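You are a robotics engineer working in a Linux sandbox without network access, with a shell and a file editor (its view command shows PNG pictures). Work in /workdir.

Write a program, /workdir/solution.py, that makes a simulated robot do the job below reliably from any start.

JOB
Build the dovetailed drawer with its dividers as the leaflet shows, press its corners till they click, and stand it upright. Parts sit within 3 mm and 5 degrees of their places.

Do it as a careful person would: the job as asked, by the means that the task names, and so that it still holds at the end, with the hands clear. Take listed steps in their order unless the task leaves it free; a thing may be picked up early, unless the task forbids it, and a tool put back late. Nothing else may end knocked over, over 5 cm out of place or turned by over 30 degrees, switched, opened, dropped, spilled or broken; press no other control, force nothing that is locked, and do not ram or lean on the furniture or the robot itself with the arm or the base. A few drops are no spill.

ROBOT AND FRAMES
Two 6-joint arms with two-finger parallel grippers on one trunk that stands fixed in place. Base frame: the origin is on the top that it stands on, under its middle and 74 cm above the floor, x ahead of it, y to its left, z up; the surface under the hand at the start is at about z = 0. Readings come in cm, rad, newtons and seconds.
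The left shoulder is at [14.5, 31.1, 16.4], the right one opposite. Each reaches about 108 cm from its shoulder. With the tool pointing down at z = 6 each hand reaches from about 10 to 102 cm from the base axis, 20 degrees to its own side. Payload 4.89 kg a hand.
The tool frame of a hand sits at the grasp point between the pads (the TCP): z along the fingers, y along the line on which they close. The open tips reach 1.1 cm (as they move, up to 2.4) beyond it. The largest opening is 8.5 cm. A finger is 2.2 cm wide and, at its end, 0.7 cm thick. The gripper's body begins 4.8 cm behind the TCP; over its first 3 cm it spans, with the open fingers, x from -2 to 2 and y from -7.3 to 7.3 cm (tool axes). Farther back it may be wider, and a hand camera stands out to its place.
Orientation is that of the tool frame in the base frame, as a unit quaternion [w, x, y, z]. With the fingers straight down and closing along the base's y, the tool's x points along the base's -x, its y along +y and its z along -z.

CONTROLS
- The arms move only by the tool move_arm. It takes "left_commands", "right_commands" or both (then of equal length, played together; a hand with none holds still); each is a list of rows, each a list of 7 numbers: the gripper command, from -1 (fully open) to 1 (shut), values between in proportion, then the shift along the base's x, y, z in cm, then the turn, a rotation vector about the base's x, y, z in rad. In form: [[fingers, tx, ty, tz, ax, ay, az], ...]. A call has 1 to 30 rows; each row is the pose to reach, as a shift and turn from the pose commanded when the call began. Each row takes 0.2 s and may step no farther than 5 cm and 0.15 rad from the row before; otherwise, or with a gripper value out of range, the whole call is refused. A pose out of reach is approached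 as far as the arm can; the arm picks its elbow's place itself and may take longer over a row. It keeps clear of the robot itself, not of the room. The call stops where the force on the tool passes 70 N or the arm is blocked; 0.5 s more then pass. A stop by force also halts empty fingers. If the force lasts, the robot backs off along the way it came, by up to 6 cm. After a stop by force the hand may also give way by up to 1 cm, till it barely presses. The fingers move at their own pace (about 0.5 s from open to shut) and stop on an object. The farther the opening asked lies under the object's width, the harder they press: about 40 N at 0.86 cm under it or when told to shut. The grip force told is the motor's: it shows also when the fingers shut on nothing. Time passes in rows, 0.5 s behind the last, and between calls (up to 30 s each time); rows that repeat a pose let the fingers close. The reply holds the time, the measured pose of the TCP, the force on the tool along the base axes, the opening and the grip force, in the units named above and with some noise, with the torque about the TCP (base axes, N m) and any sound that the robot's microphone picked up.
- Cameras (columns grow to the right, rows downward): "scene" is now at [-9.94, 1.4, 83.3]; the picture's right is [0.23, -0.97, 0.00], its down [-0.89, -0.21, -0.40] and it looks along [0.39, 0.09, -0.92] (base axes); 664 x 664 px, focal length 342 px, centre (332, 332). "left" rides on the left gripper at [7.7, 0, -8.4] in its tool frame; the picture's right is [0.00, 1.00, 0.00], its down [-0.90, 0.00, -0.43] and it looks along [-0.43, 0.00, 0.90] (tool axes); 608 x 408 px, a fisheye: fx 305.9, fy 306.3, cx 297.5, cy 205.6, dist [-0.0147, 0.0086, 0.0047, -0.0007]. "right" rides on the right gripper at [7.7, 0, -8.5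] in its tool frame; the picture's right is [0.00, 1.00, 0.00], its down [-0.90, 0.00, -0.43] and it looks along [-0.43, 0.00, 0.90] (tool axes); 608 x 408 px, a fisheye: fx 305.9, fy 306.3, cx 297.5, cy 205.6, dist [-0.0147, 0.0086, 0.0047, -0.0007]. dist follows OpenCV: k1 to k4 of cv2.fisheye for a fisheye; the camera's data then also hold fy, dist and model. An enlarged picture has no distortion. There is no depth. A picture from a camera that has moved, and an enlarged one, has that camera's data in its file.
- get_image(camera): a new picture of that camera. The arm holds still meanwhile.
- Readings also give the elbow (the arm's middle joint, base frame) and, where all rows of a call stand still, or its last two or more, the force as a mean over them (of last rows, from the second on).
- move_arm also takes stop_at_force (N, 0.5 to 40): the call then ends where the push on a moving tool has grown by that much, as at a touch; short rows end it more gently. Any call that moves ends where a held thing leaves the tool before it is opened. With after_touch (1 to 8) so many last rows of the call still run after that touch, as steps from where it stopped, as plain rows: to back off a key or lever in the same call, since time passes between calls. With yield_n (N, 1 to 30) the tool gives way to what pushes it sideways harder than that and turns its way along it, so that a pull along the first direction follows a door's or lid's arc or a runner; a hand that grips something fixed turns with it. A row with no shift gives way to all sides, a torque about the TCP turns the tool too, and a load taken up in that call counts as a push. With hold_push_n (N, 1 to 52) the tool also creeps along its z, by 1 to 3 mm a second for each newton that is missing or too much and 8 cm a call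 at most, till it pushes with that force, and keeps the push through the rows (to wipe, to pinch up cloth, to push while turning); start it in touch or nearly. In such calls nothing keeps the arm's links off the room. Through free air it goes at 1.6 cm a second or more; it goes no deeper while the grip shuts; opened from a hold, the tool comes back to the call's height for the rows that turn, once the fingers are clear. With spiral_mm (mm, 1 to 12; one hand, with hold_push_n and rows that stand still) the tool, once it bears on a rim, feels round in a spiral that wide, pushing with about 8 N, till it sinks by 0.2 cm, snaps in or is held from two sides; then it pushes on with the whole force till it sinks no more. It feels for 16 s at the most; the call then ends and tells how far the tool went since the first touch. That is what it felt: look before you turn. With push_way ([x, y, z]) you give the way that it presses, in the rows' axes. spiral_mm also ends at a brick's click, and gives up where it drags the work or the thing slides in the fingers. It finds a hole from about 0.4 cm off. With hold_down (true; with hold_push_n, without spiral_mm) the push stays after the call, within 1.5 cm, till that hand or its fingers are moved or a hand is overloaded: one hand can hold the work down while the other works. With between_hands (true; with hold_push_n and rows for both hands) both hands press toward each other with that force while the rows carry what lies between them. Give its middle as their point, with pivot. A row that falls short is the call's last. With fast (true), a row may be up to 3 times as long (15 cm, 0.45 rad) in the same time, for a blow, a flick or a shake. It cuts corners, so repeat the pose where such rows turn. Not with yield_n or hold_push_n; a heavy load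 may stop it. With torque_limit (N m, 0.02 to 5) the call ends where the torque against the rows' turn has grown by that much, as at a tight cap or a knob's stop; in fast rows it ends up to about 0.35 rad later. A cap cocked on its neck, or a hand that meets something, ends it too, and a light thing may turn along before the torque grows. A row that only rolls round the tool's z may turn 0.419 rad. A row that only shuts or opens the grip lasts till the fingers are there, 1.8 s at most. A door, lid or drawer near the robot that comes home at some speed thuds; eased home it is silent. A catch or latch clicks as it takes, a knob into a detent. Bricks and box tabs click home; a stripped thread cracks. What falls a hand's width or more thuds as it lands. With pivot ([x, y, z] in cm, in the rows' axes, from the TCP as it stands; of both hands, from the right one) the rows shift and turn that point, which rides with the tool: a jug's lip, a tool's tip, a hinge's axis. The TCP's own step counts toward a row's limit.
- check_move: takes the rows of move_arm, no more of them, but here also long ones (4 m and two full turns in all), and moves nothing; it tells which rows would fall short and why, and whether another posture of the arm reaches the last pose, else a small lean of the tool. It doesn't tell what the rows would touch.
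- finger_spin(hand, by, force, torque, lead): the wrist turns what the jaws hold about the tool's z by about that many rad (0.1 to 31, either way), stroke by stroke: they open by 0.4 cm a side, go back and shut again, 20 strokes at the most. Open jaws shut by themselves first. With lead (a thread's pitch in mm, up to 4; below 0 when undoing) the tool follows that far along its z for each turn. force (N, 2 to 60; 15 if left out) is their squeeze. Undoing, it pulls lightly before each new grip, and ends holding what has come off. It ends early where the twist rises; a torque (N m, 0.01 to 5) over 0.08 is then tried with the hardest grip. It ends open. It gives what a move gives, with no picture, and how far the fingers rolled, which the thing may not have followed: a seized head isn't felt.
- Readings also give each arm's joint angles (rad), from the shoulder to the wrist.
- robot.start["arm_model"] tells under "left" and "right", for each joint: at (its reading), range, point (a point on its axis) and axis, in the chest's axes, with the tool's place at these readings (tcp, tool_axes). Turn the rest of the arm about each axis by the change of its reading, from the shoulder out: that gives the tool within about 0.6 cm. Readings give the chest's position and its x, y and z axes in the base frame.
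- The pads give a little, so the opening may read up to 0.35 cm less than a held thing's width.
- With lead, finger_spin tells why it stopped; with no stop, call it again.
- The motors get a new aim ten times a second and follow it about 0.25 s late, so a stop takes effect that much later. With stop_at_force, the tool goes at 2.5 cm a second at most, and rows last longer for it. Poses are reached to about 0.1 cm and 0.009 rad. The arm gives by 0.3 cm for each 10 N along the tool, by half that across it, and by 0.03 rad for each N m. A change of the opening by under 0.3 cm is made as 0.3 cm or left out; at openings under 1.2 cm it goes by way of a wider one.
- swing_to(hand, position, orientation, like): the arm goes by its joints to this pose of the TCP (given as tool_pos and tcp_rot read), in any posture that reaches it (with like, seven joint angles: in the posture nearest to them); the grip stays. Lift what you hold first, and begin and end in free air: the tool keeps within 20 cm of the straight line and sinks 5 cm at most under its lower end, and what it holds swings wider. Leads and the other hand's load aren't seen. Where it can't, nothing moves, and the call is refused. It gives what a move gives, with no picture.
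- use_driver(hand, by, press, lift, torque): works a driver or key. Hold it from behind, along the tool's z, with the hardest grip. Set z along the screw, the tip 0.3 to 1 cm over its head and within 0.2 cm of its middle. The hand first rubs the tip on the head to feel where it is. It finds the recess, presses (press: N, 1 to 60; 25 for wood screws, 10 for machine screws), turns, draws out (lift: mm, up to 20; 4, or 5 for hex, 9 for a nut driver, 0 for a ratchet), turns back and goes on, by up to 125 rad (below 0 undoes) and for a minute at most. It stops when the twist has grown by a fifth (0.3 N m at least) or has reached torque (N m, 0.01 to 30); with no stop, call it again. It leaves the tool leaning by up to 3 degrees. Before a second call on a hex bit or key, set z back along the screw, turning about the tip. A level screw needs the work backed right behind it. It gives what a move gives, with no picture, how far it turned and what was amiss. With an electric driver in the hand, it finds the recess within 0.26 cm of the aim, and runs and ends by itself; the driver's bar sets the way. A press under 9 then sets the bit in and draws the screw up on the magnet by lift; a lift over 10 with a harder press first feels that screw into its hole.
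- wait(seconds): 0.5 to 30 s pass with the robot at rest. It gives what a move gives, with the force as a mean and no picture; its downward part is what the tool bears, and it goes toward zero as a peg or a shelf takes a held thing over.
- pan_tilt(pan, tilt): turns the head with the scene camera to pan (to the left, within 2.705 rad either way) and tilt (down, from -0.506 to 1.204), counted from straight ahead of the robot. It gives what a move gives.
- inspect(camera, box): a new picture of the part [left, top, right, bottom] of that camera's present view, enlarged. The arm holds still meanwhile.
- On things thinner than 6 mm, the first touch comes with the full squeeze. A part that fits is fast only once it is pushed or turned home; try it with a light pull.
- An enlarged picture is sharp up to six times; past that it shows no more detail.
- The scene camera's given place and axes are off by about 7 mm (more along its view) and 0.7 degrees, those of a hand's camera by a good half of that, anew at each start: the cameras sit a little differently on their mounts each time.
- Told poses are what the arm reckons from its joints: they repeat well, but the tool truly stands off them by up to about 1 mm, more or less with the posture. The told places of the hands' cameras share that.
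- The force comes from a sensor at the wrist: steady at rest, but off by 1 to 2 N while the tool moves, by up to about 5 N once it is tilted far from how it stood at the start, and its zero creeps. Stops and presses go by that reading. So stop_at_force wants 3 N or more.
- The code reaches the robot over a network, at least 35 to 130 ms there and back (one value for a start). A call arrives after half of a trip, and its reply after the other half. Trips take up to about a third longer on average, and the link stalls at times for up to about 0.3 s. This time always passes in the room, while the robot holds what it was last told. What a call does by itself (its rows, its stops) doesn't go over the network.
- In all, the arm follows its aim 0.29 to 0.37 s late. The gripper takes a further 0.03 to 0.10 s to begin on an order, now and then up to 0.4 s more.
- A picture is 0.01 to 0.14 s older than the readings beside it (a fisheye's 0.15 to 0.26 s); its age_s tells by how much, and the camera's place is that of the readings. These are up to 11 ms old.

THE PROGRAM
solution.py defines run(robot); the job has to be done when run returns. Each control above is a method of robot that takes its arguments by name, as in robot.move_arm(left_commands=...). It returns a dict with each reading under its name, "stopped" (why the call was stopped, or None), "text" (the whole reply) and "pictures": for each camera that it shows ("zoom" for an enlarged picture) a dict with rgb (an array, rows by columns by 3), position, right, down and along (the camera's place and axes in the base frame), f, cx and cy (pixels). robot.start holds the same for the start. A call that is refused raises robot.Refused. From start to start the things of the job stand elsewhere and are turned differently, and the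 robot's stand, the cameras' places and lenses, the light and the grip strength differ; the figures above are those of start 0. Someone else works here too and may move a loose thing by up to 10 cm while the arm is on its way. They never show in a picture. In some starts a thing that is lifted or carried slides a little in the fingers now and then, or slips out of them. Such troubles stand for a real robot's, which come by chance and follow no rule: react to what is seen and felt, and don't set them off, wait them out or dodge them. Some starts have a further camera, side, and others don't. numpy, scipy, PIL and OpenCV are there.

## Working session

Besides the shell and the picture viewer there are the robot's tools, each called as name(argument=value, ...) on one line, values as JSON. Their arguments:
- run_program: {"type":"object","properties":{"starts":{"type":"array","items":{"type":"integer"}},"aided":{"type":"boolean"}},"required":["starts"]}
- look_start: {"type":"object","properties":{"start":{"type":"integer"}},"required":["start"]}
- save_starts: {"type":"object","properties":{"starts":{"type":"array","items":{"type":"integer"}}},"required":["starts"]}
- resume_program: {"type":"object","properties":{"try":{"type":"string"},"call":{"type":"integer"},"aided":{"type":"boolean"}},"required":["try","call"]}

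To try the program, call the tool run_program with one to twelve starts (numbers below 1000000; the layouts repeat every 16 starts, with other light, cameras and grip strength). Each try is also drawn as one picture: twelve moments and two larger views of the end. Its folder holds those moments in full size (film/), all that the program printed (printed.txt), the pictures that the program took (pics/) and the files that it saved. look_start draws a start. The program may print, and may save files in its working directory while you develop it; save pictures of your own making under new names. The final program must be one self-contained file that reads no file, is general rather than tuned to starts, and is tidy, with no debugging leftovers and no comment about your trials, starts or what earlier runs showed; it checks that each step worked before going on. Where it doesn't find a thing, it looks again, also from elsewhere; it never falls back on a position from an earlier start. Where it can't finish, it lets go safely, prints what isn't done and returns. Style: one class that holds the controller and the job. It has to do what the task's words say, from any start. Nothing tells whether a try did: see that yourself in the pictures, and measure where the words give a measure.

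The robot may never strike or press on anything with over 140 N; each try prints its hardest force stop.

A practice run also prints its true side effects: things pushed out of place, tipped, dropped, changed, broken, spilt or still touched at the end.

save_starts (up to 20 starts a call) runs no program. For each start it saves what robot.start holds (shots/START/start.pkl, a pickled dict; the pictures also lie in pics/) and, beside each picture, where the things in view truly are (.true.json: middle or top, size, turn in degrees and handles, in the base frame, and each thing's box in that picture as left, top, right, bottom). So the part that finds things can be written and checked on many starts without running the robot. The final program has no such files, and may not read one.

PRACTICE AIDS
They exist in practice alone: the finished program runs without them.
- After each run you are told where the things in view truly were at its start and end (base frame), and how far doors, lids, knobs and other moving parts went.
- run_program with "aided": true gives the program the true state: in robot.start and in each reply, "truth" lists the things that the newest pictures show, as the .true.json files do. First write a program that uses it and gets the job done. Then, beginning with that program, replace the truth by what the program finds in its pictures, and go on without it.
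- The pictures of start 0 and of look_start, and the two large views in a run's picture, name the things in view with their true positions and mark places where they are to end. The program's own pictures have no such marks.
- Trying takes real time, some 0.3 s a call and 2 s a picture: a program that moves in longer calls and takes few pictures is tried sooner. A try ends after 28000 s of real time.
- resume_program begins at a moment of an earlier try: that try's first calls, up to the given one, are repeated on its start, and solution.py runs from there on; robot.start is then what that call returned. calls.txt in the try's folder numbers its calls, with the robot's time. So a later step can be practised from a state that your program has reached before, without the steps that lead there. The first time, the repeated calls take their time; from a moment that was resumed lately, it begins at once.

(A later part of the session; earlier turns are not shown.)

View /workdir/pics/m.png

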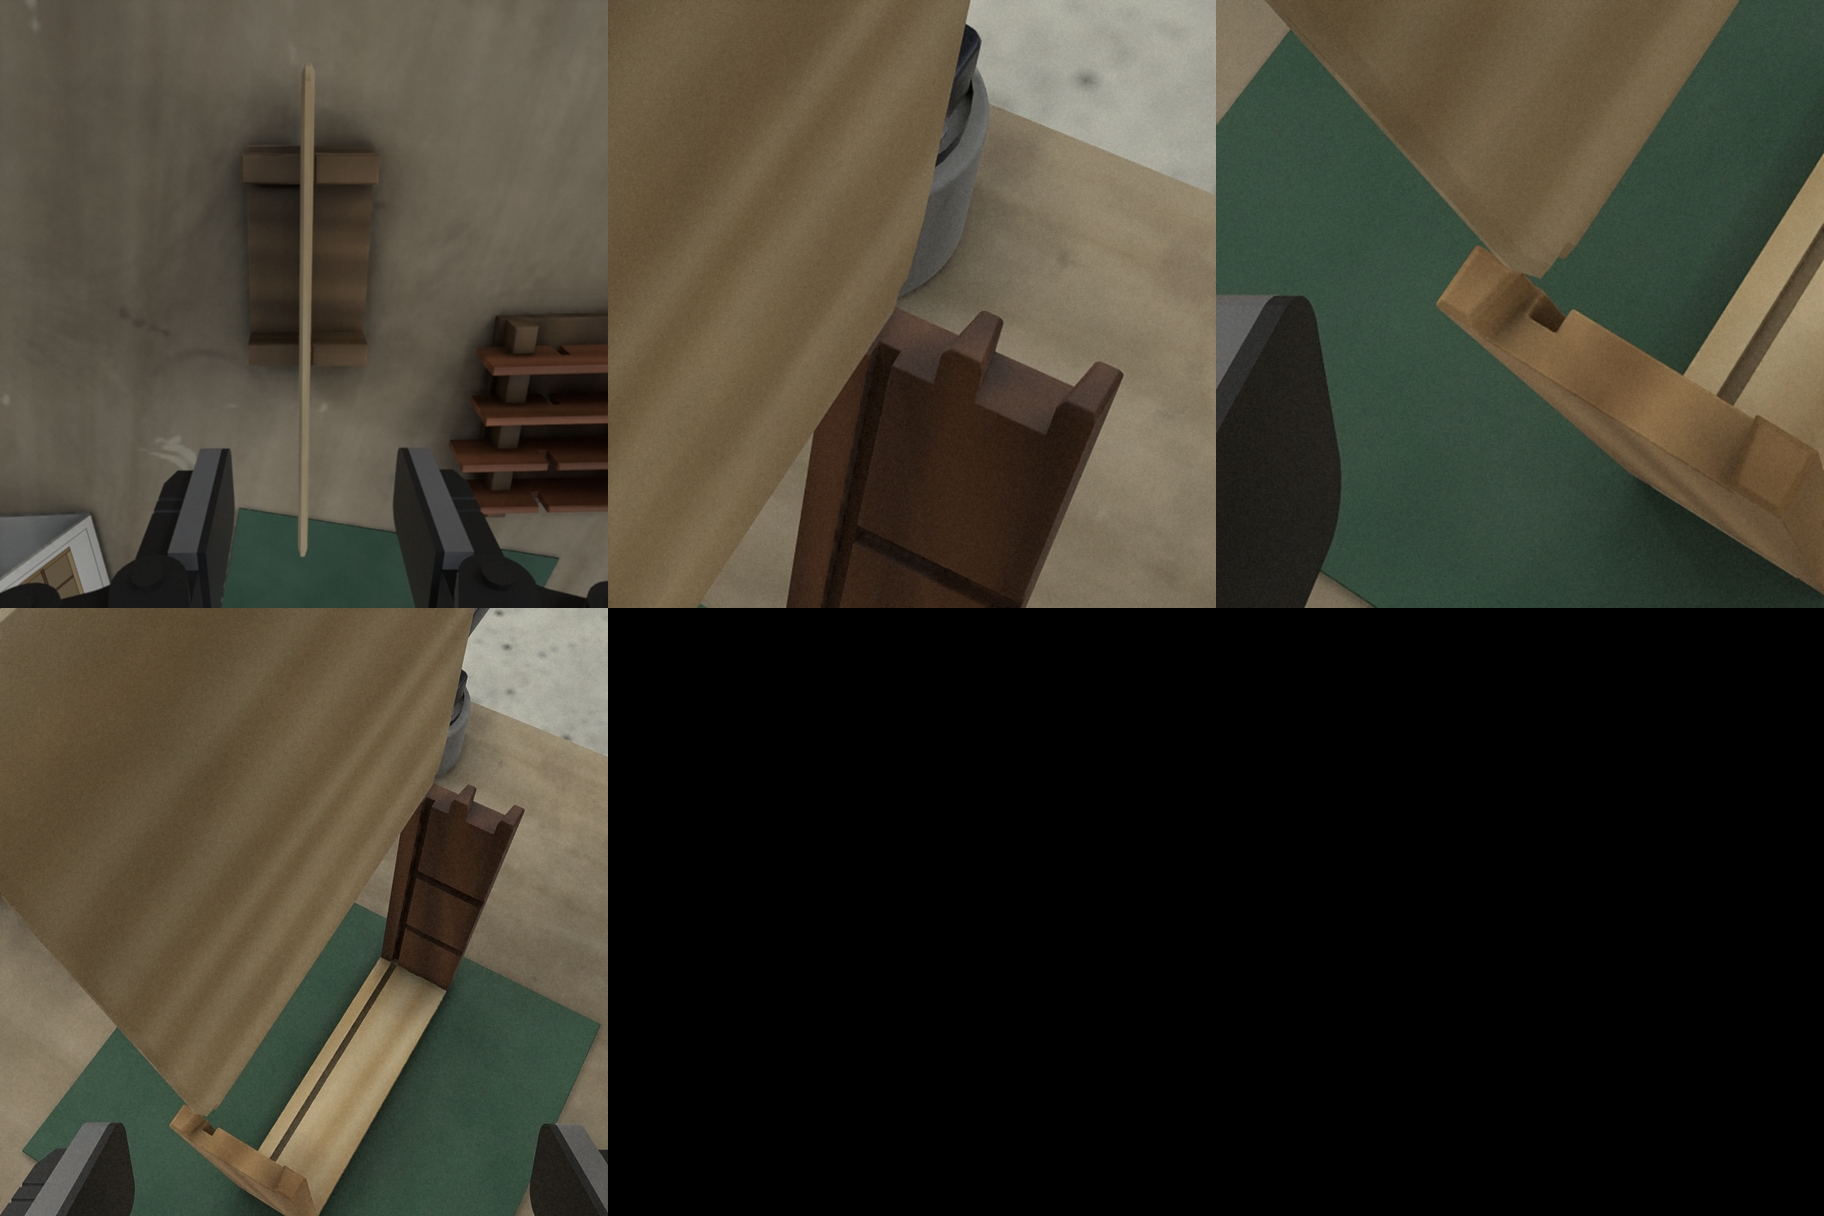

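```bash
cd /workdir && ls && wc -l dev/*.py && cat dev/geo.py
```

```text
dev
pics
runs
shots
solution.py
start0
  109 dev/arm.py
  230 dev/base.py
   93 dev/ctl.py
   40 dev/dbg.py
   25 dev/exp_walls.py
  324 dev/geo.py
  111 dev/job.py
   34 dev/kin.py
   49 dev/lib0.py
   66 dev/models.py
   12 dev/mont.py
   30 dev/t1.py
   24 dev/t10.py
    6 dev/t11.py
   35 dev/t2.py
   10 dev/t3.py
   27 dev/t4.py
   16 dev/t5.py
   11 dev/t6.py
   25 dev/t7.py
   16 dev/t8.py
   18 dev/t9.py
   28 dev/truth.py
 1339 total
import itertools
from types import SimpleNamespace as Record

import cv2
import numpy as np
from scipy.spatial import ConvexHull
from scipy.spatial.transform import Rotation

# ---------------------------------------------------------------- rigid motions (cm, rad)

X, Y, Z = np.eye(3)


def pose(place=(0, 0, 0), axes=None):
    matrix = np.eye(4)
    matrix[:3, 3] = place
    if axes is not None:
        matrix[:3, :3] = axes
    return matrix


def shift(x=0.0, y=0.0, z=0.0):
    return pose((x, y, z))


def turn(vector, about=(0, 0, 0)):
    """Rotation by a rotation vector about a point."""
    axes = Rotation.from_rotvec(vector).as_matrix()
    return pose(np.asarray(about) - axes @ about, axes)


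def spin(axis, degrees, about=(0, 0, 0)):
    return turn(np.asarray(axis) * np.radians(degrees), about)


def inverse(matrix):
    return pose(-matrix[:3, :3].T @ matrix[:3, 3], matrix[:3, :3].T)


def apply(matrix, points):
    return np.asarray(points, float) @ matrix[:3, :3].T + matrix[:3, 3]


def difference(start, end, point=(0, 0, 0)):
    """Shift of a body's point and turn of the body (base axes) from one pose to another."""
    angle = Rotation.from_matrix(end[:3, :3] @ start[:3, :3].T).as_rotvec()
    return np.r_[apply(end, point) - apply(start, point), angle]


def moved(matrix, step, point=(0, 0, 0)):
    """The pose after such a shift and turn."""
    return pose(step[:3]) @ turn(step[3:], apply(matrix, point)) @ matrix


def heading(vector):
    return np.degrees(np.arctan2(vector[1], vector[0]))


# ---------------------------------------------------------------- solids


def block(xs, ys, zs):
    return np.array(list(itertools.product(xs, ys, zs)), float)


def bulk(pieces):
    """A union of convex pieces, each given by its corners."""
    faces = [np.unique(ConvexHull(corners).equations.round(6), axis=0) for corners in pieces]
    most = max(map(len, faces))
    corners = np.vstack(pieces)
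    low, high = corners.min(0), corners.max(0)
    return Record(planes=np.array([np.vstack([f, np.repeat(f[:1], most - len(f), 0)]) for f in faces]),
                  middle=(low + high) / 2, box=block(*zip(low, high)))


def distance(shape, points):
    """How far points (in the shape's frame) are outside it; an underestimate off its corners."""
    return (shape.planes[..., :3] @ points.T + shape.planes[..., 3:]).max(1).min(0)


def solid(pieces, rounded=(), spacing=0.5):
    """A bulk with samples along its true edges, to be found in pictures; its rounded pieces have no edges."""
    shape, segments = bulk(pieces), []
    shape.planes = bulk(pieces + list(rounded)).planes
    for corners in pieces:
        hull = ConvexHull(corners)
        for i, (triangle, others) in enumerate(zip(hull.simplices, hull.neighbors)):
            for k, j in enumerate(others):
                if j > i and hull.equations[i, :3] @ hull.equations[j, :3] < 0.999:
                    segments.append(corners[np.delete(triangle, k)])
    samples = []
    for a, b in segments:
        length = np.linalg.norm(b - a)
        count = max(2, int(round(length / spacing))) if length > 0.3 else 0
        samples += [np.r_[a + (b - a) * (i + 0.5) / count, (b - a) / length, length / count / 2]
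                    for i in range(count)]
    samples = np.array(samples)
    across = np.cross(samples[:, 3:6], [0.53, 0.61, 0.59])
    across /= np.linalg.norm(across, axis=1, keepdims=True)
    filled = np.zeros(len(samples))
    for angle in np.arange(24) * np.pi / 12:
        probe = samples[:, :3] + 0.01 * (np.cos(angle) * across + np.sin(angle) * np.cross(samples[:, 3:6], across))
        filled += distance(shape, probe) < 1e-5
    samples = samples[(abs(filled - 12) > 1) & (filled < 23)]
    samples = samples[np.unique(samples[:, :3].round(2), axis=0, return_index=True)[1]]
    shape.points, shape.tangents, shape.reach = samples[:, :3], samples[:, 3:6], samples[:, 6]
    return shape


def hidden(shape, place, points, eye):
    """Which points the solid hides from the eye."""
    back = inverse(place)
    points, eye = apply(back, points), apply(back, eye)
    normals, offsets = shape.planes[..., :3], shape.planes[..., 3:] + 0.004
    start, slope = normals @ points.T + offsets, normals @ (eye - points).T
    with np.errstate(divide="ignore", invalid="ignore"):
        crossing = -start / slope
    enter = np.where(slope < 0, crossing, 0).max(1)
    leave = np.where(slope >= 0, crossing, 1).min(1)
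    return (np.maximum(enter, 0) < np.minimum(leave, 1)).any(0)


# ---------------------------------------------------------------- pictures


def project(view, points):
    local = apply(inverse(view.pose), points)
    return local[..., :2] / np.maximum(local[..., 2:], 1e-3) * view.f + view.centre


def sample(image, pixels):
    flat = pixels.reshape(len(pixels), -1, 2).astype(np.float32)
    values = cv2.remap(image, flat[..., 0], flat[..., 1], cv2.INTER_LINEAR, borderMode=cv2.BORDER_REPLICATE)
    return values.reshape(pixels.shape[:-1] + image.shape[2:])


def visible_edges(view, body, scenery):
    """The edge samples of a body that the view shows: place, pixel, pixel normal, pixel half length."""
    shape = body.shape
    points = apply(body.pose, shape.points)
    pixels = project(view, points)
    ends = project(view, points + shape.tangents @ body.pose[:3, :3].T * shape.reach[:, None]) - pixels
    reach = np.linalg.norm(ends, axis=1)
    depth = apply(inverse(view.pose), points)[:, 2]
    keep = (depth > 3) & (reach > 1) & (pixels > 6).all(1) & (pixels < np.array(view.image.shape[1::-1]) - 7).all(1)
    for other in [body] + [b for b in scenery if b is not body] + view.screens:
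        index = np.flatnonzero(keep)
        keep[index] = ~hidden(other.shape, other.pose, points[index], view.pose[:3, 3])
    normals = ends[keep][:, ::-1] * [1, -1] / reach[keep, None]
    return Record(points=points[keep], pixels=pixels[keep], normals=normals, reach=reach[keep],
                  scale=view.f / depth[keep], index=np.flatnonzero(keep), kind=abs(shape.tangents[keep]).argmax(1))


def balance(kinds):
    """Weights that keep a part's many long edges from drowning its few cross edges."""
    return 1 / np.sqrt(np.bincount(kinds)[kinds] + 10)


def edge_profiles(view, edges, span):
    """Colour contrast across each edge sample, for pixel offsets from -span to span."""
    offsets = np.arange(-span - 1, span + 2)
    along = edges.normals[:, ::-1] * [-1, 1] * np.minimum(edges.reach, 14)[:, None] * 0.85
    grid = (edges.pixels[:, None, None] + offsets[:, None, None] * edges.normals[:, None, None]
            + np.linspace(-1, 1, 11)[:, None] * along[:, None, None])
    colours = sample(view.image, grid).mean(2)
    return np.linalg.norm(colours[:, 2:] - colours[:, :-2], axis=2)


def match_edges(view, edges, radius):
    """Offset (px) and trust of the picture edge that best answers each sample within the radius (cm)."""
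    window = np.maximum(radius * edges.scale, 2.0)[:, None]
    span = int(min(window.max(), 40)) + 4
    contrast = edge_profiles(view, edges, span)
    offsets = np.arange(-span + 1, span)
    left, middle, right = contrast[:, :-2], contrast[:, 1:-1], contrast[:, 2:]
    peaks = (middle >= left) & (middle > right) & (abs(offsets) <= window + 0.5)
    merit = peaks * np.sqrt(middle) * np.exp(-(offsets / window) ** 2)
    rows, best = np.arange(len(merit)), merit.argmax(1)
    left, middle, right = left[rows, best], middle[rows, best], right[rows, best]
    found = offsets[best] + 0.5 * (left - right) / np.minimum(left - 2 * middle + right, -1e-6)
    floor = np.percentile(contrast, 25, axis=1)
    strength = np.maximum(middle - floor - view.grain, 0) * (merit[rows, best] > 0)
    return np.clip(found, -span, span), strength ** 2 / (strength ** 2 + (3 * view.grain) ** 2)


def lonely(edge_sets):
    """Trust in each sample: low where another edge runs close beside it and blurs into it."""
    pixels, normals, reach = (np.concatenate([getattr(e, k) for e in edge_sets]) for k in ("pixels", "normals", "reach"))
    result = []
    for edges in edge_sets:
        gap = pixels[None] - edges.pixels[:, None]
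        across = abs(np.einsum("ijk,ik->ij", gap, edges.normals))
        along = abs(gap[..., 0] * edges.normals[:, 1:] - gap[..., 1] * edges.normals[:, :1])
        close = (across > 0.7) & (across < 4.5) & (along < reach + 1) & (abs(edges.normals @ normals.T) > 0.9)
        result.append(np.where(close.any(1), 0.08, 1.0))
    return result


def fit(views, bodies, scenery=(), radii=(0.2, 0.12, 0.07, 0.05), mounts=()):
    """Moves the bodies (and the cameras, within their own doubt) till their edges lie on the pictures' edges.

    Bodies, stances and mounts each have a pose and a doubt: the spread of shift and turn, in their own axes,
    about where they are on entry.  Each body is left with the share of its edges that were found."""
    stances = list({id(v.stance): v.stance for v in views}.values())
    unknowns = list(bodies) + stances + list(mounts)
    slot = {id(u): slice(6 * i, 6 * i + 6) for i, u in enumerate(unknowns)}
    pivots = [b.shape.middle for b in bodies] + [np.zeros(3)] * (len(unknowns) - len(bodies))
    priors = [getattr(u, "told", u.pose) for u in unknowns]
    everything = list(bodies) + list(scenery)

    def levers(points, gradient, centre):
        return np.hstack([gradient, np.cross(points - centre, gradient)])

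    for radius in radii:
        rows, errors, trusts, spreads, owners = [], [], [], [], []
        for view in views:
            view.pose = view.stance.pose @ view.mount.pose
            sets = [visible_edges(view, body, everything) for body in bodies]
            for number, (body, edges, clear) in enumerate(zip(bodies, sets, lonely(sets))):
                if len(edges.points) == 0:
                    continue
                found, trust = match_edges(view, edges, radius)
                slant = np.einsum("ij,ij->i", edges.normals, edges.pixels - view.centre) / view.f
                gradient = np.c_[edges.normals, -slant] @ view.pose[:3, :3].T * edges.scale[:, None]
                row = np.zeros((len(found), 6 * len(unknowns)))
                row[:, slot[id(body)]] = levers(edges.points, gradient, apply(body.pose, body.shape.middle))
                row[:, slot[id(view.stance)]] = -levers(edges.points, gradient, view.stance.pose[:3, 3])
                if id(view.mount) in slot:
                    local = levers(edges.points, gradient, view.pose[:3, 3]).reshape(-1, 2, 3)
                    row[:, slot[id(view.mount)]] = -(local @ view.stance.pose[:3, :3]).reshape(-1, 6)
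                rows.append(row)
                errors.append(found)
                trusts.append(np.c_[trust, clear])
                spreads.append(np.c_[np.hypot(0.6, 0.012 * edges.scale), np.hypot(0.5, 0.3 * radius * edges.scale)])
                owners.append(np.c_[np.full(len(found), number), edges.kind])
        if not rows:
            for body in bodies:
                body.share, body.seen = 0.0, 0
            return
        rows, errors, trusts, spreads, owners = map(np.concatenate, (rows, errors, trusts, spreads, owners))
        belief, pull = np.zeros((rows.shape[1],) * 2), np.zeros(rows.shape[1])
        for unknown, pivot, prior in zip(unknowns, pivots, priors):
            axes = np.kron(np.eye(2), prior[:3, :3])
            k = slot[id(unknown)]
            belief[k, k] = axes @ np.diag(np.asarray(unknown.doubt, float) ** -2) @ axes.T
            pull[k] = belief[k, k] @ difference(unknown.pose, prior, pivot)
        step = np.zeros(rows.shape[1])
        for loose in (3, 2, 1, 1, 1):
            inlier = 1 / (1 + ((errors - rows @ step) / (loose * spreads[:, 1])) ** 2) ** 2
            weighted = rows.T * (trusts.prod(1) * inlier / spreads[:, 0] ** 2)
            information = weighted @ rows + belief
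            step = np.linalg.solve(information, weighted @ errors + pull)
        for unknown, pivot in zip(unknowns, pivots):
            unknown.pose = moved(unknown.pose, step[slot[id(unknown)]], pivot)
    for view in views:
        view.pose = view.stance.pose @ view.mount.pose
    good = (abs(errors - rows @ step) < 2 * spreads[:, 1]) * trusts[:, 0]
    spread = np.sqrt(np.diag(np.linalg.inv(information)))
    for number, body in enumerate(bodies):
        mine = owners[:, 0] == number
        body.seen = int(mine.sum())
        body.share = float(np.average(good[mine], weights=balance(owners[mine, 1]))) if body.seen else 0.0
        body.spread = spread[slot[id(body)]]


def search(views, body, steps, scenery=(), blur=0.1):
    """Moves a body by the one of the steps (shift and turn, base axes) that lays its edges on the most contrast."""
    steps = np.asarray(steps, float)
    score = np.zeros(len(steps))
    centre = apply(body.pose, body.shape.middle)
    turns = Rotation.from_rotvec(steps[:, 3:]).as_matrix()
    for view in views:
        edges = visible_edges(view, body, scenery)
        if len(edges.points) == 0:
            continue
        pick = slice(None, None, len(edges.points) // 250 + 1)
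        sigma = max(0.5 * blur * np.median(edges.scale), 0.8)
        smooth = cv2.GaussianBlur(view.image, (0, 0), sigma)
        dx, dy = (cv2.Sobel(smooth, cv2.CV_32F, *order) * (sigma / 4) for order in ((1, 0), (0, 1)))
        tensor = np.dstack([(dx * dx).sum(2), (dx * dy).sum(2), (dy * dy).sum(2)])
        nx, ny = edges.normals[pick].T
        for k in range(0, len(steps), 2000):
            points = (edges.points[pick] - centre) @ turns[k:k + 2000].transpose(0, 2, 1) + centre + steps[k:k + 2000, None, :3]
            t = sample(tensor, project(view, points))
            across = t[..., 0] * nx * nx + 2 * t[..., 1] * nx * ny + t[..., 2] * ny * ny
            aligned = np.sqrt(np.maximum(3 * across - 2 * (t[..., 0] + t[..., 2]), 0))
            score[k:k + 2000] += (aligned / (aligned + 12)) @ balance(edges.kind)[pick] * pick.step
    body.pose = moved(body.pose, steps[score.argmax()], body.shape.middle)
    return score.max()


def lattice(*axes):
    """All sums of steps along the given (direction of six numbers, half range, pitch)."""
    steps = np.zeros((1, 6))
    for direction, half, pitch in axes:
        count = int(round(half / pitch))
        steps = (steps[:, None] + np.outer(np.arange(-count, count + 1) * pitch, direction)).reshape(-1, 6)
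    return steps


def make_view(picture, stance, mount):
    image = picture["rgb"].astype(np.float32)
    smooth = cv2.GaussianBlur(image, (0, 0), 0.8)
    band = cv2.blur(smooth, (9, 1))
    grain = np.percentile(np.linalg.norm(band[2:] - band[:-2], axis=2), 50)
    return Record(image=smooth, stance=stance, mount=mount, pose=stance.pose @ mount.pose, f=picture["f"],
                  centre=np.array([picture["cx"], picture["cy"]]) - 0.5, grain=max(1.5 * grain, 1.2), screens=[])


def camera_pose(picture):
    axes = Rotation.from_matrix(np.c_[picture["right"], picture["down"], picture["along"]]).as_matrix()
    return pose(picture["position"], axes)


def union(members):
    """One solid out of several, each given with its pose."""
    most = max(shape.planes.shape[1] for shape, _ in members)
    planes = [np.pad(shape.planes @ inverse(place), ((0, 0), (0, most - shape.planes.shape[1]), (0, 0)), "edge")
              for shape, place in members]
    box = np.vstack([apply(place, shape.box) for shape, place in members])
    return Record(planes=np.vstack(planes), box=block(*zip(box.min(0), box.max(0))), middle=(box.min(0) + box.max(0)) / 2,
                  points=np.vstack([apply(place, shape.points) for shape, place in members]),
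                  tangents=np.vstack([shape.tangents @ place[:3, :3].T for shape, place in members]),
                  reach=np.concatenate([shape.reach for shape, _ in members]))
```

```bash
cd /workdir && cat dev/arm.py dev/models.py
```

```text
from geo import *

# ---------------------------------------------------------------- the arms

HANDS = ("left", "right")
OTHER = {"left": "right", "right": "left"}
UPPER_ARM, FOREARM, WRIST_OFFSET, WRIST, HAND = 42.5, 39.2, 13.4, 10.0, 24.2
DOWN = pose(axes=np.diag([-1.0, 1.0, -1.0]))


def tool_pose(place, yaw=0.0, lean=0.0):
    """Fingers down, then leaning by `lean` degrees towards the heading `yaw`; the camera is on the other side."""
    return pose(place) @ spin(Z, yaw) @ spin(Y, -lean) @ DOWN


def make_arm(start, hand):
    model = start["arm_model"][hand]
    chest = pose(start["chest position"], np.array(start["chest axes"]).T)
    return Record(base=apply(chest, model["point"][0]), side=1 if hand == "left" else -1,
                  limits=np.array(model["range"])[[0, 1, 3, 4, 5, 6]])


def joints_for(arm, tool):
    """The joint angles, elbow up, that put the tool at a pose; None if there are none."""
    wrist = tool[:3, 3] - HAND * tool[:3, 2] - arm.base
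    radius = np.hypot(*wrist[:2])
    if radius < WRIST_OFFSET + 1:
        return None
    azimuth = np.arctan2(wrist[1], wrist[0]) + arm.side * np.arcsin(WRIST_OFFSET / radius)
    out, across = np.array([[np.cos(azimuth), np.sin(azimuth), 0], [-np.sin(azimuth), np.cos(azimuth), 0]])
    link = np.cross(tool[:3, 2], across)
    link /= np.linalg.norm(link)
    ahead, up = (wrist - WRIST * link) @ np.c_[out, Z]
    cosine = (ahead ** 2 + up ** 2 - UPPER_ARM ** 2 - FOREARM ** 2) / (2 * UPPER_ARM * FOREARM)
    if abs(cosine) > 1:
        return None
    elbow = np.arccos(cosine)
    shoulder = np.arctan2(ahead, up) - np.arctan2(FOREARM * np.sin(elbow), UPPER_ARM + FOREARM * cosine)
    return np.array([-arm.side * azimuth, shoulder, elbow, shoulder + elbow + np.arctan2(link[2], link @ out),
                     np.arccos(-arm.side * tool[:3, 2] @ across),
                     arm.side * np.arctan2(-link @ tool[:3, 1], -link @ tool[:3, 0])])


def posture(arm, joints):
    """The tool's pose, and the corners of the arm's centre line from the base to the wrist."""
    azimuth, shoulder, elbow, pitch, tilt, roll = joints * [-arm.side, 1, 1, 1, 1, arm.side]
    out, across = np.array([[np.cos(azimuth), np.sin(azimuth), 0], [-np.sin(azimuth), np.cos(azimuth), 0]])
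    pitch -= shoulder + elbow
    link, offset = np.cos(pitch) * out + np.sin(pitch) * Z, -arm.side * WRIST_OFFSET * across
    corners = np.cumsum([arm.base, offset, UPPER_ARM * (np.sin(shoulder) * out + np.cos(shoulder) * Z), -offset,
                         FOREARM * (np.sin(shoulder + elbow) * out + np.cos(shoulder + elbow) * Z), offset, WRIST * link], 0)
    along = np.sin(tilt) * np.cross(across, link) - arm.side * np.cos(tilt) * across
    x = np.sin(roll) * np.cross(along, link) - np.cos(roll) * link
    return pose(corners[-1] + HAND * along, np.c_[x, np.cross(along, x), along]), corners


def tip_reach(opening):
    """How far the fingertips stand out beyond the TCP."""
    return np.sqrt(5.7 ** 2 - max(opening / 2 - 0.63, 0) ** 2) - 3.3


def gripper_pieces(opening):
    tip, half = tip_reach(opening), opening / 2
    pieces = [block((-3.8, 3.8), (-4.3, 4.3), (-14.2, -6.3)), block((-2, 2), (-3.7, 3.7), (-6.3, -4.8))]
    for s in (-1, 1):
        root = block((-1.5, 1.5), (s * (half - 0.05), s * (half + 2.2)), [tip - 3.8])
        pieces += [np.vstack([root, block((-1.2, 1.2), (s * (half - 0.05), s * (half + 0.9)), [tip + 0.1])]),
                   np.vstack([root, block((-2, 2), (s * 0.5, s * 6.5), [-6.5])])]
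    return pieces


def beads(start, end, radius, count=4):
    """Balls (centre and radius) along a line."""
    return np.c_[np.linspace(start, end, count), np.full(count, radius)]


def hand_balls(opening):
    tip, half = tip_reach(opening), opening / 2
    balls = [beads((7.7, 0, -9.5), (4.5, 0, -11.5), 2.8, 2), beads((0, 0, -9), (0, 0, -18), 4.3)]
    for s in (-1, 1):
        balls += [beads((0, s * (half + 0.2), tip - 1.1), (0, s * (half + 0.6), tip - 2.8), 1.1, 2),
                  beads((0, s * (half + 0.8), tip - 4.8), (0, s * (0.5 * half + 2.8), -6), 2.0, 2)]
    return np.vstack(balls)


def arm_balls(arm, joints, opening):
    """Balls that fill the arm's root, its forearm, its wrist, its camera and its hand."""
    tool, c = posture(arm, joints)
    lateral, link, along = (c[1] - c[0]) / WRIST_OFFSET, (c[6] - c[5]) / WRIST, tool[:3, 2]
    hand = hand_balls(opening)
    hand[:, :3] = apply(tool, hand[:, :3])
    return Record(root=np.vstack([beads(c[0] - 14 * Z, c[0] + 2 * Z, 6, 5), beads(c[1] - 9.6 * lateral, c[1] + 2.4 * lateral, 6),
                                  beads(c[1] + 0.4 * lateral, c[2] + 0.4 * lateral, 5, 13)]),
                  forearm=np.vstack([beads(c[2], c[3] - 3 * lateral, 6.5, 3), beads(c[3], c[4], 4.5, 8)]),
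                  wrist=np.vstack([beads(c[4] - 1.3 * lateral, c[5] - 0.7 * lateral, 4), beads(c[5] - link, c[6] + link, 4),
                                   beads(c[6] - 2 * along, c[6] + 6 * along, 4, 3)]),
                  camera=hand[:2], hand=hand[2:])


def gap(balls, others):
    return (np.linalg.norm(balls[:, None, :3] - others[:, :3], axis=2) - balls[:, 3:] - others[:, 3]).min()


POLE = np.vstack([beads((0, 0, 2), (0, 0, 7), 5, 2), beads((-3.7, 0, 10), (-15.7, 0, 70), 1.2, 25)])


def pinch(point, yaw, lean, width):
    """The tool pose whose fingertips, shut on this width, reach down to the point."""
    return shift(z=1.1 * abs(np.sin(np.radians(lean)))) @ tool_pose(point, yaw, lean) @ shift(z=-tip_reach(width))
from geo import *
# Drawer frame: x from front to back, y from its underside to its open top, z from its left side to its right.
HEIGHT, WIDTH, INSIDE, THICK = 5.6, 18.9, 9.3, 1.0
GROOVE, GROOVE_DEPTH = (0.94, 1.43), 0.42
PLAY = 0.03
DADOS, DADO_WIDTH, DADO_DEPTH = (WIDTH / 2 - 2.89, WIDTH / 2 + 2.89), 0.67, 0.4
SLOTS = (-3.2, 3.2)
WALLS = {"front": Record(way=-1, thick=1.4, flare=0.2, tails=((0.82, 2.32), (3.28, 4.78))),
         "back": Record(way=1, thick=1.0, flare=0.19, tails=((0.815, 4.585),))}


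def side_pieces(outer, inner):
    floor = inner + np.sign(outer - inner) * GROOVE_DEPTH
    xs = (-INSIDE - 0 + PLAY, INSIDE - PLAY)
    pieces = [block(xs, (0, HEIGHT), (outer, floor)), block(xs, (0, GROOVE[0]), (floor, inner)),
              block(xs, (GROOVE[1], HEIGHT), (floor, inner))]
    for wall in WALLS.values():
        for low, high in wall.tails:
            pieces.append(np.vstack([block([wall.way * xs[1]], (low, high), (outer, inner)),
                                     block([wall.way * (INSIDE + wall.thick)], (low - wall.flare, high + wall.flare), (outer, inner))]))
    return pieces


def wall_pieces(wall):
    def depth(*values):
        return [wall.way * (INSIDE + v) for v in values]

    zs = (THICK, WIDTH - THICK)
    pieces = [block(depth(GROOVE_DEPTH, wall.thick), (0, HEIGHT), zs), block(depth(0, GROOVE_DEPTH), (0, GROOVE[0]), zs)]
    cuts = [zs[0]] + [z + s * DADO_WIDTH / 2 for z in DADOS for s in (-1, 1)] + [zs[1]]
    pieces += [block(depth(0, GROOVE_DEPTH), (GROOVE[1], HEIGHT), cuts[i:i + 2]) for i in (0, 2, 4)]
    cuts = [(0, 0)] + [(y + s * PLAY, y + s * (PLAY + wall.flare)) for tail in wall.tails for y, s in zip(tail, (-1, 1))] + [(HEIGHT, HEIGHT)]
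    for low, high in zip(cuts[::2], cuts[1::2]):
        for root, tip, way in ((zs[0], 0, 1), (zs[1], WIDTH, -1)):
            pieces.append(np.vstack([block(depth(d), (low[k] + ease, high[k] - ease), levels)
                                     for ease, levels in ((0, (root, tip + way * 0.12)), (0.12, [tip]))
                                     for k, d in enumerate((ease, wall.thick - ease))]))
    return pieces


def knob_piece():
    angles = np.arange(8) * np.pi / 4
    return np.array([[-INSIDE - d, 2.95 + 0.95 * np.cos(a), WIDTH / 2 + 0.95 * np.sin(a)] for a in angles for d in (1.4, 3.0)])


BOTTOM_Y = sum(GROOVE) / 2
def bottom_pieces():
    def plate(x, z, half):
        return block((-x, x), (BOTTOM_Y - half, BOTTOM_Y + half), (WIDTH / 2 - z, WIDTH / 2 + z))
    return [np.vstack([plate(9.05, 8.45, 0.2), plate(9.05, 8.85, 0.08)]),
            np.vstack([plate(9.4, 7.3, 0.2), plate(9.25, 8.45, 0.2), plate(9.65, 7.3, 0.08), plate(9.47, 8.45, 0.08)])]


def divider_pieces(half, slots, way):
    """Own frame: x along it, y across it, z up from its lower edge; way tells which edge is slotted."""
    def bar(xs, low, high):
        return np.vstack([block(xs, (-0.3, 0.3), (low + 0.1 * (low == 0), high - 0.1 * (high == 3.8))),
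                          block(xs, (-0.2, 0.2), (low, high))])
    cuts = [-half] + [x + s * 0.34 for x in slots for s in (-1, 1)] + [half]
    return [bar(cuts[i:i + 2], *((0, 3.8) if i % 2 == 0 else (0, 1.9) if way > 0 else (1.9, 3.8))) for i in range(5)]


SHAPES = {"left side": solid(side_pieces(0, THICK)), "right side": solid(side_pieces(WIDTH, WIDTH - THICK)),
          "front": solid(wall_pieces(WALLS["front"]), [knob_piece()]), "back": solid(wall_pieces(WALLS["back"])),
          "bottom": solid(bottom_pieces()), "long": solid(divider_pieces(9.65, SLOTS, 1)),
          "short": solid(divider_pieces(8.4, (-2.89, 2.89), -1))}
```

```bash
cd /workdir && cat dev/base.py
```

```text
from arm import *
from models import *
import dbg

E = np.eye(6)


class Trouble(Exception):
    """A step did not go as it should."""


def centre(body):
    return apply(body.pose, body.shape.middle)


def corners(body):
    return apply(body.pose, body.shape.box)


def between(start, goal, pace):
    """Evenly spaced poses after the start, up to the goal, no more than `pace` cm apart."""
    step = difference(start, goal)
    count = int(np.ceil(max(np.linalg.norm(step[:3]) / pace, np.linalg.norm(step[3:]) / 0.1) - 1e-6))
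    return [moved(start, step * (i + 1) / count) for i in range(count)]


class Base:
    def __init__(self, robot):
        self.robot, self.now = robot, robot.start
        self.arms = {hand: make_arm(robot.start, hand) for hand in HANDS}
        self.aim = {hand: self.tool(hand) for hand in HANDS}
        self.jaw = {hand: -1.0 for hand in HANDS}
        self.mount = {hand: Record(pose=np.eye(4), told=np.eye(4), doubt=[0.4, 0.4, 0.7] + [0.007] * 3) for hand in HANDS}
        self.eye = pose([7.75, 0, -8.45], np.array([[0, 1, 0], [-0.903, 0, -0.4297], [-0.4297, 0, 0.903]]).T)
        self.lens = dict(f=305.9, fy=306.3, cx=297.5, cy=205.6, dist=[-0.0147, 0.0086, 0.0047, -0.0007])
        self.held = {hand: None for hand in HANDS}
        self.parts = {}
        self.fixtures = []
        self.n = 0

    def tool(self, hand):
        w, x, y, z = self.now[hand + "_tcp_rot"]
        return pose(self.now[hand + "_tool_pos"], Rotation.from_quat([x, y, z, w]).as_matrix())

    def opening(self, hand):
        return self.now[hand + "_gripper_width"]

    def log(self, h, t=''):
        r = self.now
        extra = {k: v for k, v in r.items() if not k.startswith(('left_', 'right_', 'chest', 'head', 'text', 'pictures', 'clock', 'stopped', 'truth', 'stops so far', 'arm_model')) and 'joints allow' not in k}
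        print(f"{r['clock']:6.1f} {h[0]} {t} p{r[h+'_tool_pos']} e{np.round(difference(self.aim[h],self.tool(h)),2).tolist()[:3]} F{r[h+'_force']} T{r[h+'_ft_torque']} w{r[h+'_gripper_width']}", (r['stopped'] or '')[:40], extra or '')

    def read(self, reply):
        self.now = reply
        for hand, part in self.held.items():
            if part:
                part.pose = self.tool(hand) @ part.grip

    def play(self, hand, path, tag='', **options):
        """Runs the tool through the poses; True if a touch or the like ended that early."""
        for k in range(0, len(path), 24):
            rows = [[self.jaw[hand]] + difference(self.aim[hand], p).tolist() for p in path[k:k + 24]]
            self.read(self.robot.move_arm(**{hand + "_commands": rows}, **options))
            self.aim[hand] = path[k:k + 24][-1]
            self.log(hand, tag)
            miss = difference(self.aim[hand], self.tool(hand))
            give = 0.05 * np.linalg.norm(self.now[hand + '_force'])
            off = np.linalg.norm(miss[:3]) > 0.3 + give or np.linalg.norm(miss[3:]) > 0.03 + 0.1 * give
            if self.now["stopped"] or off or "hold_push_n" in options:
                self.aim[hand] = self.tool(hand)
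                if not options:
                    raise Trouble(f"the {hand} arm did not get through: {self.now['stopped'] or 'out of reach'}")
                return True
        return False

    def move(self, hand, *goals, pace=2.0, rest=1, **options):
        path, last = [], self.aim[hand]
        for goal in goals:
            path += between(last, goal, pace)
            last = goal
        return self.play(hand, path + [last] * rest, **options)

    def fingers(self, hand, opening):
        self.jaw[hand] = float(np.clip(1 - opening / 4.25, -1, 1))
        self.move(hand, self.aim[hand], tag='fingers')

    def wait(self, hand, seconds=0.5):
        self.read(self.robot.wait(seconds=seconds))
        self.log(hand, 'wait')

    def room(self, hand, tool, bodies, opening, load=None):
        """The least gap between the arm, with its tool at this pose, and itself, the other arm or the bodies."""
        arm = self.arms[hand]
        joints = joints_for(arm, tool)
        if joints is None or (joints < arm.limits[:, 0] + 0.05).any() or (joints > arm.limits[:, 1] - 0.05).any():
            return -np.inf
        mine = arm_balls(arm, joints, opening)
        outer = np.vstack([mine.wrist + [0, 0, 0, 1], mine.camera, mine.hand])
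        if (outer[:, 2] - outer[:, 3]).min() < -0.1 or abs(np.cos(joints[4])) > 0.83:
            return -np.inf
        trunk = np.vstack([mine.root, POLE])
        gaps = [gap(np.vstack([mine.wrist, mine.hand]), trunk) - 4, gap(mine.camera, np.vstack([trunk, mine.forearm])) - 2.2]
        if load is not None:
            outer = np.vstack([outer, np.c_[apply(tool @ load.grip, load.shape.points[::6]), 0 * load.shape.reach[::6]]])
            gaps += [(outer[:, 2] - outer[:, 3]).min(), gap(outer, trunk)]
        for body in bodies:
            if hasattr(body, "balls"):
                gaps.append(gap(np.vstack([outer, mine.forearm]), body.balls))
            else:
                gaps.append((distance(body.shape, apply(inverse(body.pose), outer[:, :3])) - outer[:, 3]).min())
        return min(gaps)

    def arm_body(self, hand, tool):
        """An arm as an obstacle, with the distance that the robot keeps from itself."""
        arm = arm_balls(self.arms[hand], joints_for(self.arms[hand], tool), self.opening(hand))
        return Record(balls=np.vstack([np.vstack([arm.root, arm.forearm, arm.wrist, arm.hand]) + [0, 0, 0, 4], arm.camera + [0, 0, 0, 2]]))

    def obstacles(self, hand, *apart):
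        """All that stands in this hand's way, the other arm included, but for the given parts."""
        return [self.arm_body(OTHER[hand], self.tool(OTHER[hand]))] + self.things(self.held[hand], *apart)

    def park(self, hand):
        side = self.arms[hand].side
        self.travel(hand, tool_pose((34, side * 58, 32), side * 30))

    def screens(self, tools):
        return [Record(shape=bulk(gripper_pieces(self.opening(hand))), pose=tool) for hand, tool in tools.items()]

    def vantage(self, hand, spots, across, sweep):
        """Takes the hand to where its camera shows best how the spots stand along the direction `across`,
        clear of the other arm's poses in `sweep`."""
        other, middle = OTHER[hand], spots.mean(0)
        bodies = self.obstacles(hand) + [self.arm_body(other, tool) for tool in sweep]
        options = []
        for azimuth, elevation, far in itertools.product(range(0, 360, 15), (30, 40, 50, 60, 70), (17, 21, 26)):
            axes = spin(Z, azimuth) @ spin(Y, 90 + elevation)
            place = middle - far * axes[:3, 2]
            lengths = np.linalg.norm(spots - place, axis=1)
            slant = abs((spots - place) @ across) / lengths
            if slant.min() > 0.2:
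                options.append((slant.max() + lengths.max() / 40, pose(place) @ axes))
        for _, camera in sorted(options, key=lambda option: option[0]):
            for roll in (90, 45, 135, 0, 180, -45, -135, -90):
                eye = camera @ spin(Z, roll) @ spin(X, -8)
                tool = eye @ inverse(self.eye)
                local = apply(inverse(eye), spots)
                if (abs(local[:, :2]) > local[:, 2:] * [1.0, 0.6]).any() or self.room(hand, tool, bodies, self.opening(hand)) < 1.5:
                    continue
                screens = self.screens({hand: tool, other: self.tool(other)}) + self.things()
                near = spots + 1.5 * (eye[:3, 3] - spots) / np.linalg.norm(eye[:3, 3] - spots, axis=1, keepdims=True)
                if not any(hidden(b.shape, b.pose, near, eye[:3, 3]).any() for b in screens) and self.route(hand, tool):
                    print('vantage', apply(inverse(self.drawer.pose), eye[:3, 3]), roll)
                    return self.travel(hand, tool)
        raise Trouble(f"the {hand} hand finds no place to watch from")

    def things(self, *apart):
        return [b for b in self.fixtures + list(self.parts.values()) if all(b is not p for p in apart)]

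    def route(self, hand, goal):
        """Poses that lead to the goal by the joints, as low as the things in the way allow."""
        arm, start, bodies = self.arms[hand], self.aim[hand], self.obstacles(hand)

        def room(tool):
            return min(self.room(hand, tool, bodies, self.opening(hand), self.held[hand]), tool[2, 3] - 2.4)

        if room(goal) < 0:
            return None
        leaving, arriving = (min(2.5, room(p) - 0.3) for p in (start, goal))
        for level in (0, 8, 14, 20, 26, 32, 38, 44):
            high = [shift(z=max(level - p[2, 3], 0)) @ p for p in (start, goal)]
            ends = [joints_for(arm, p) for p in high]
            if any(q is None for q in ends):
                continue
            probes = [posture(arm, q)[0] for q in np.linspace(*ends, 9)]
            longest = max(max(np.linalg.norm(d[:3]) / 3.0, np.linalg.norm(d[3:]) / 0.11)
                          for d in map(difference, probes, probes[1:]))
            across = [posture(arm, q)[0] for q in np.linspace(*ends, int(8 * longest) + 2)[1:]]
            path = between(start, high[0], 2.5) + across + between(high[1], goal, 2.5)
            needed = [min(2.5, leaving + 0.4 * i, arriving + 0.4 * (len(path) - 1 - i)) for i in range(len(path))]
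            if all(room(p) >= least for p, least in zip(path, needed)):
                return path
        return None

    def travel(self, hand, goal):
        path = self.route(hand, goal)
        if path is None:
            raise Trouble(f"no free way for the {hand} arm")
        self.play(hand, path + [goal] * 2, tag='travel')

    def settle(self, hand, goal, within=0.035):
        """Brings the measured pose to the goal; the joints stick a little."""
        for _ in range(4):
            step = difference(self.tool(hand), goal)
            if np.linalg.norm(step[:3]) < within and np.linalg.norm(step[3:]) < 0.004:
                break
            self.move(hand, moved(self.aim[hand], step), pace=0.5, rest=4, tag='settle')

    def view(self, h, points, margin=8):
        local = apply(inverse(self.tool(h) @ self.eye @ self.mount[h].pose), points)
        radius = np.hypot(local[:, 0], local[:, 1])
        angle = np.arctan2(radius, local[:, 2])
        bent = angle * np.polyval(list(self.lens["dist"][::-1]) + [1], angle ** 2) / np.maximum(radius, 1e-9)
        pixels = local[:, :2] * bent[:, None] * self.lens["f"] + [self.lens["cx"], self.lens["cy"]]
        pixels = np.clip(pixels, 0, [608, 408])
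        middle, half = (pixels.max(0) + pixels.min(0)) / 2, np.maximum(np.ptp(pixels, axis=0) / 2 + margin, 50)
        box = np.clip([middle - half, middle + half], 0, [608, 408]).astype(int).ravel().tolist()
        picture = self.robot.inspect(camera=h, box=box)["pictures"]["zoom"]
        told = camera_pose(picture)
        view = make_view(picture, Record(pose=told, told=told, doubt=[.01] * 3 + [.0003] * 3), self.mount[h])
        view.screens = self.screens({k: self.tool(k) for k in HANDS})
        return view

    def show(self, views, bodies, name='', scenery=()):
        self.n += 1
        dbg.tile([dbg.overlay(v, bodies, scenery, gain=float(np.clip(110 / v.image.mean(), 1, 2.5))) for v in views], min(len(views), 3), f'o{self.n:02d}_{name}.png')
        for b in bodies:
            print('   fit', self.n, name, b.name, np.round(centre(b), 3), np.round(np.degrees(Rotation.from_matrix(b.pose[:3, :3]).as_rotvec()), 2), 'share %.2f' % b.share, b.seen, np.round(b.spread, 3))


def lay(name, c, yaw, R, z):
    s = SHAPES[name.rstrip(' 12')]; T = spin(Z, yaw) @ R; T[:3, 3] = 0
    m = apply(T, s.middle); T[:3, 3] = np.array([c[0], c[1], z]) - m
    return Record(shape=s, pose=T, name=name, grip=None)


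import pickle
def save(self, name):
    pickle.dump({k: v for k, v in self.__dict__.items() if k not in ('robot', 'now')}, open(f'/workdir/dev/st_{name}.pkl', 'wb'))
def load(self, name):
    self.__dict__.update(pickle.load(open(f'/workdir/dev/st_{name}.pkl', 'rb')))
```

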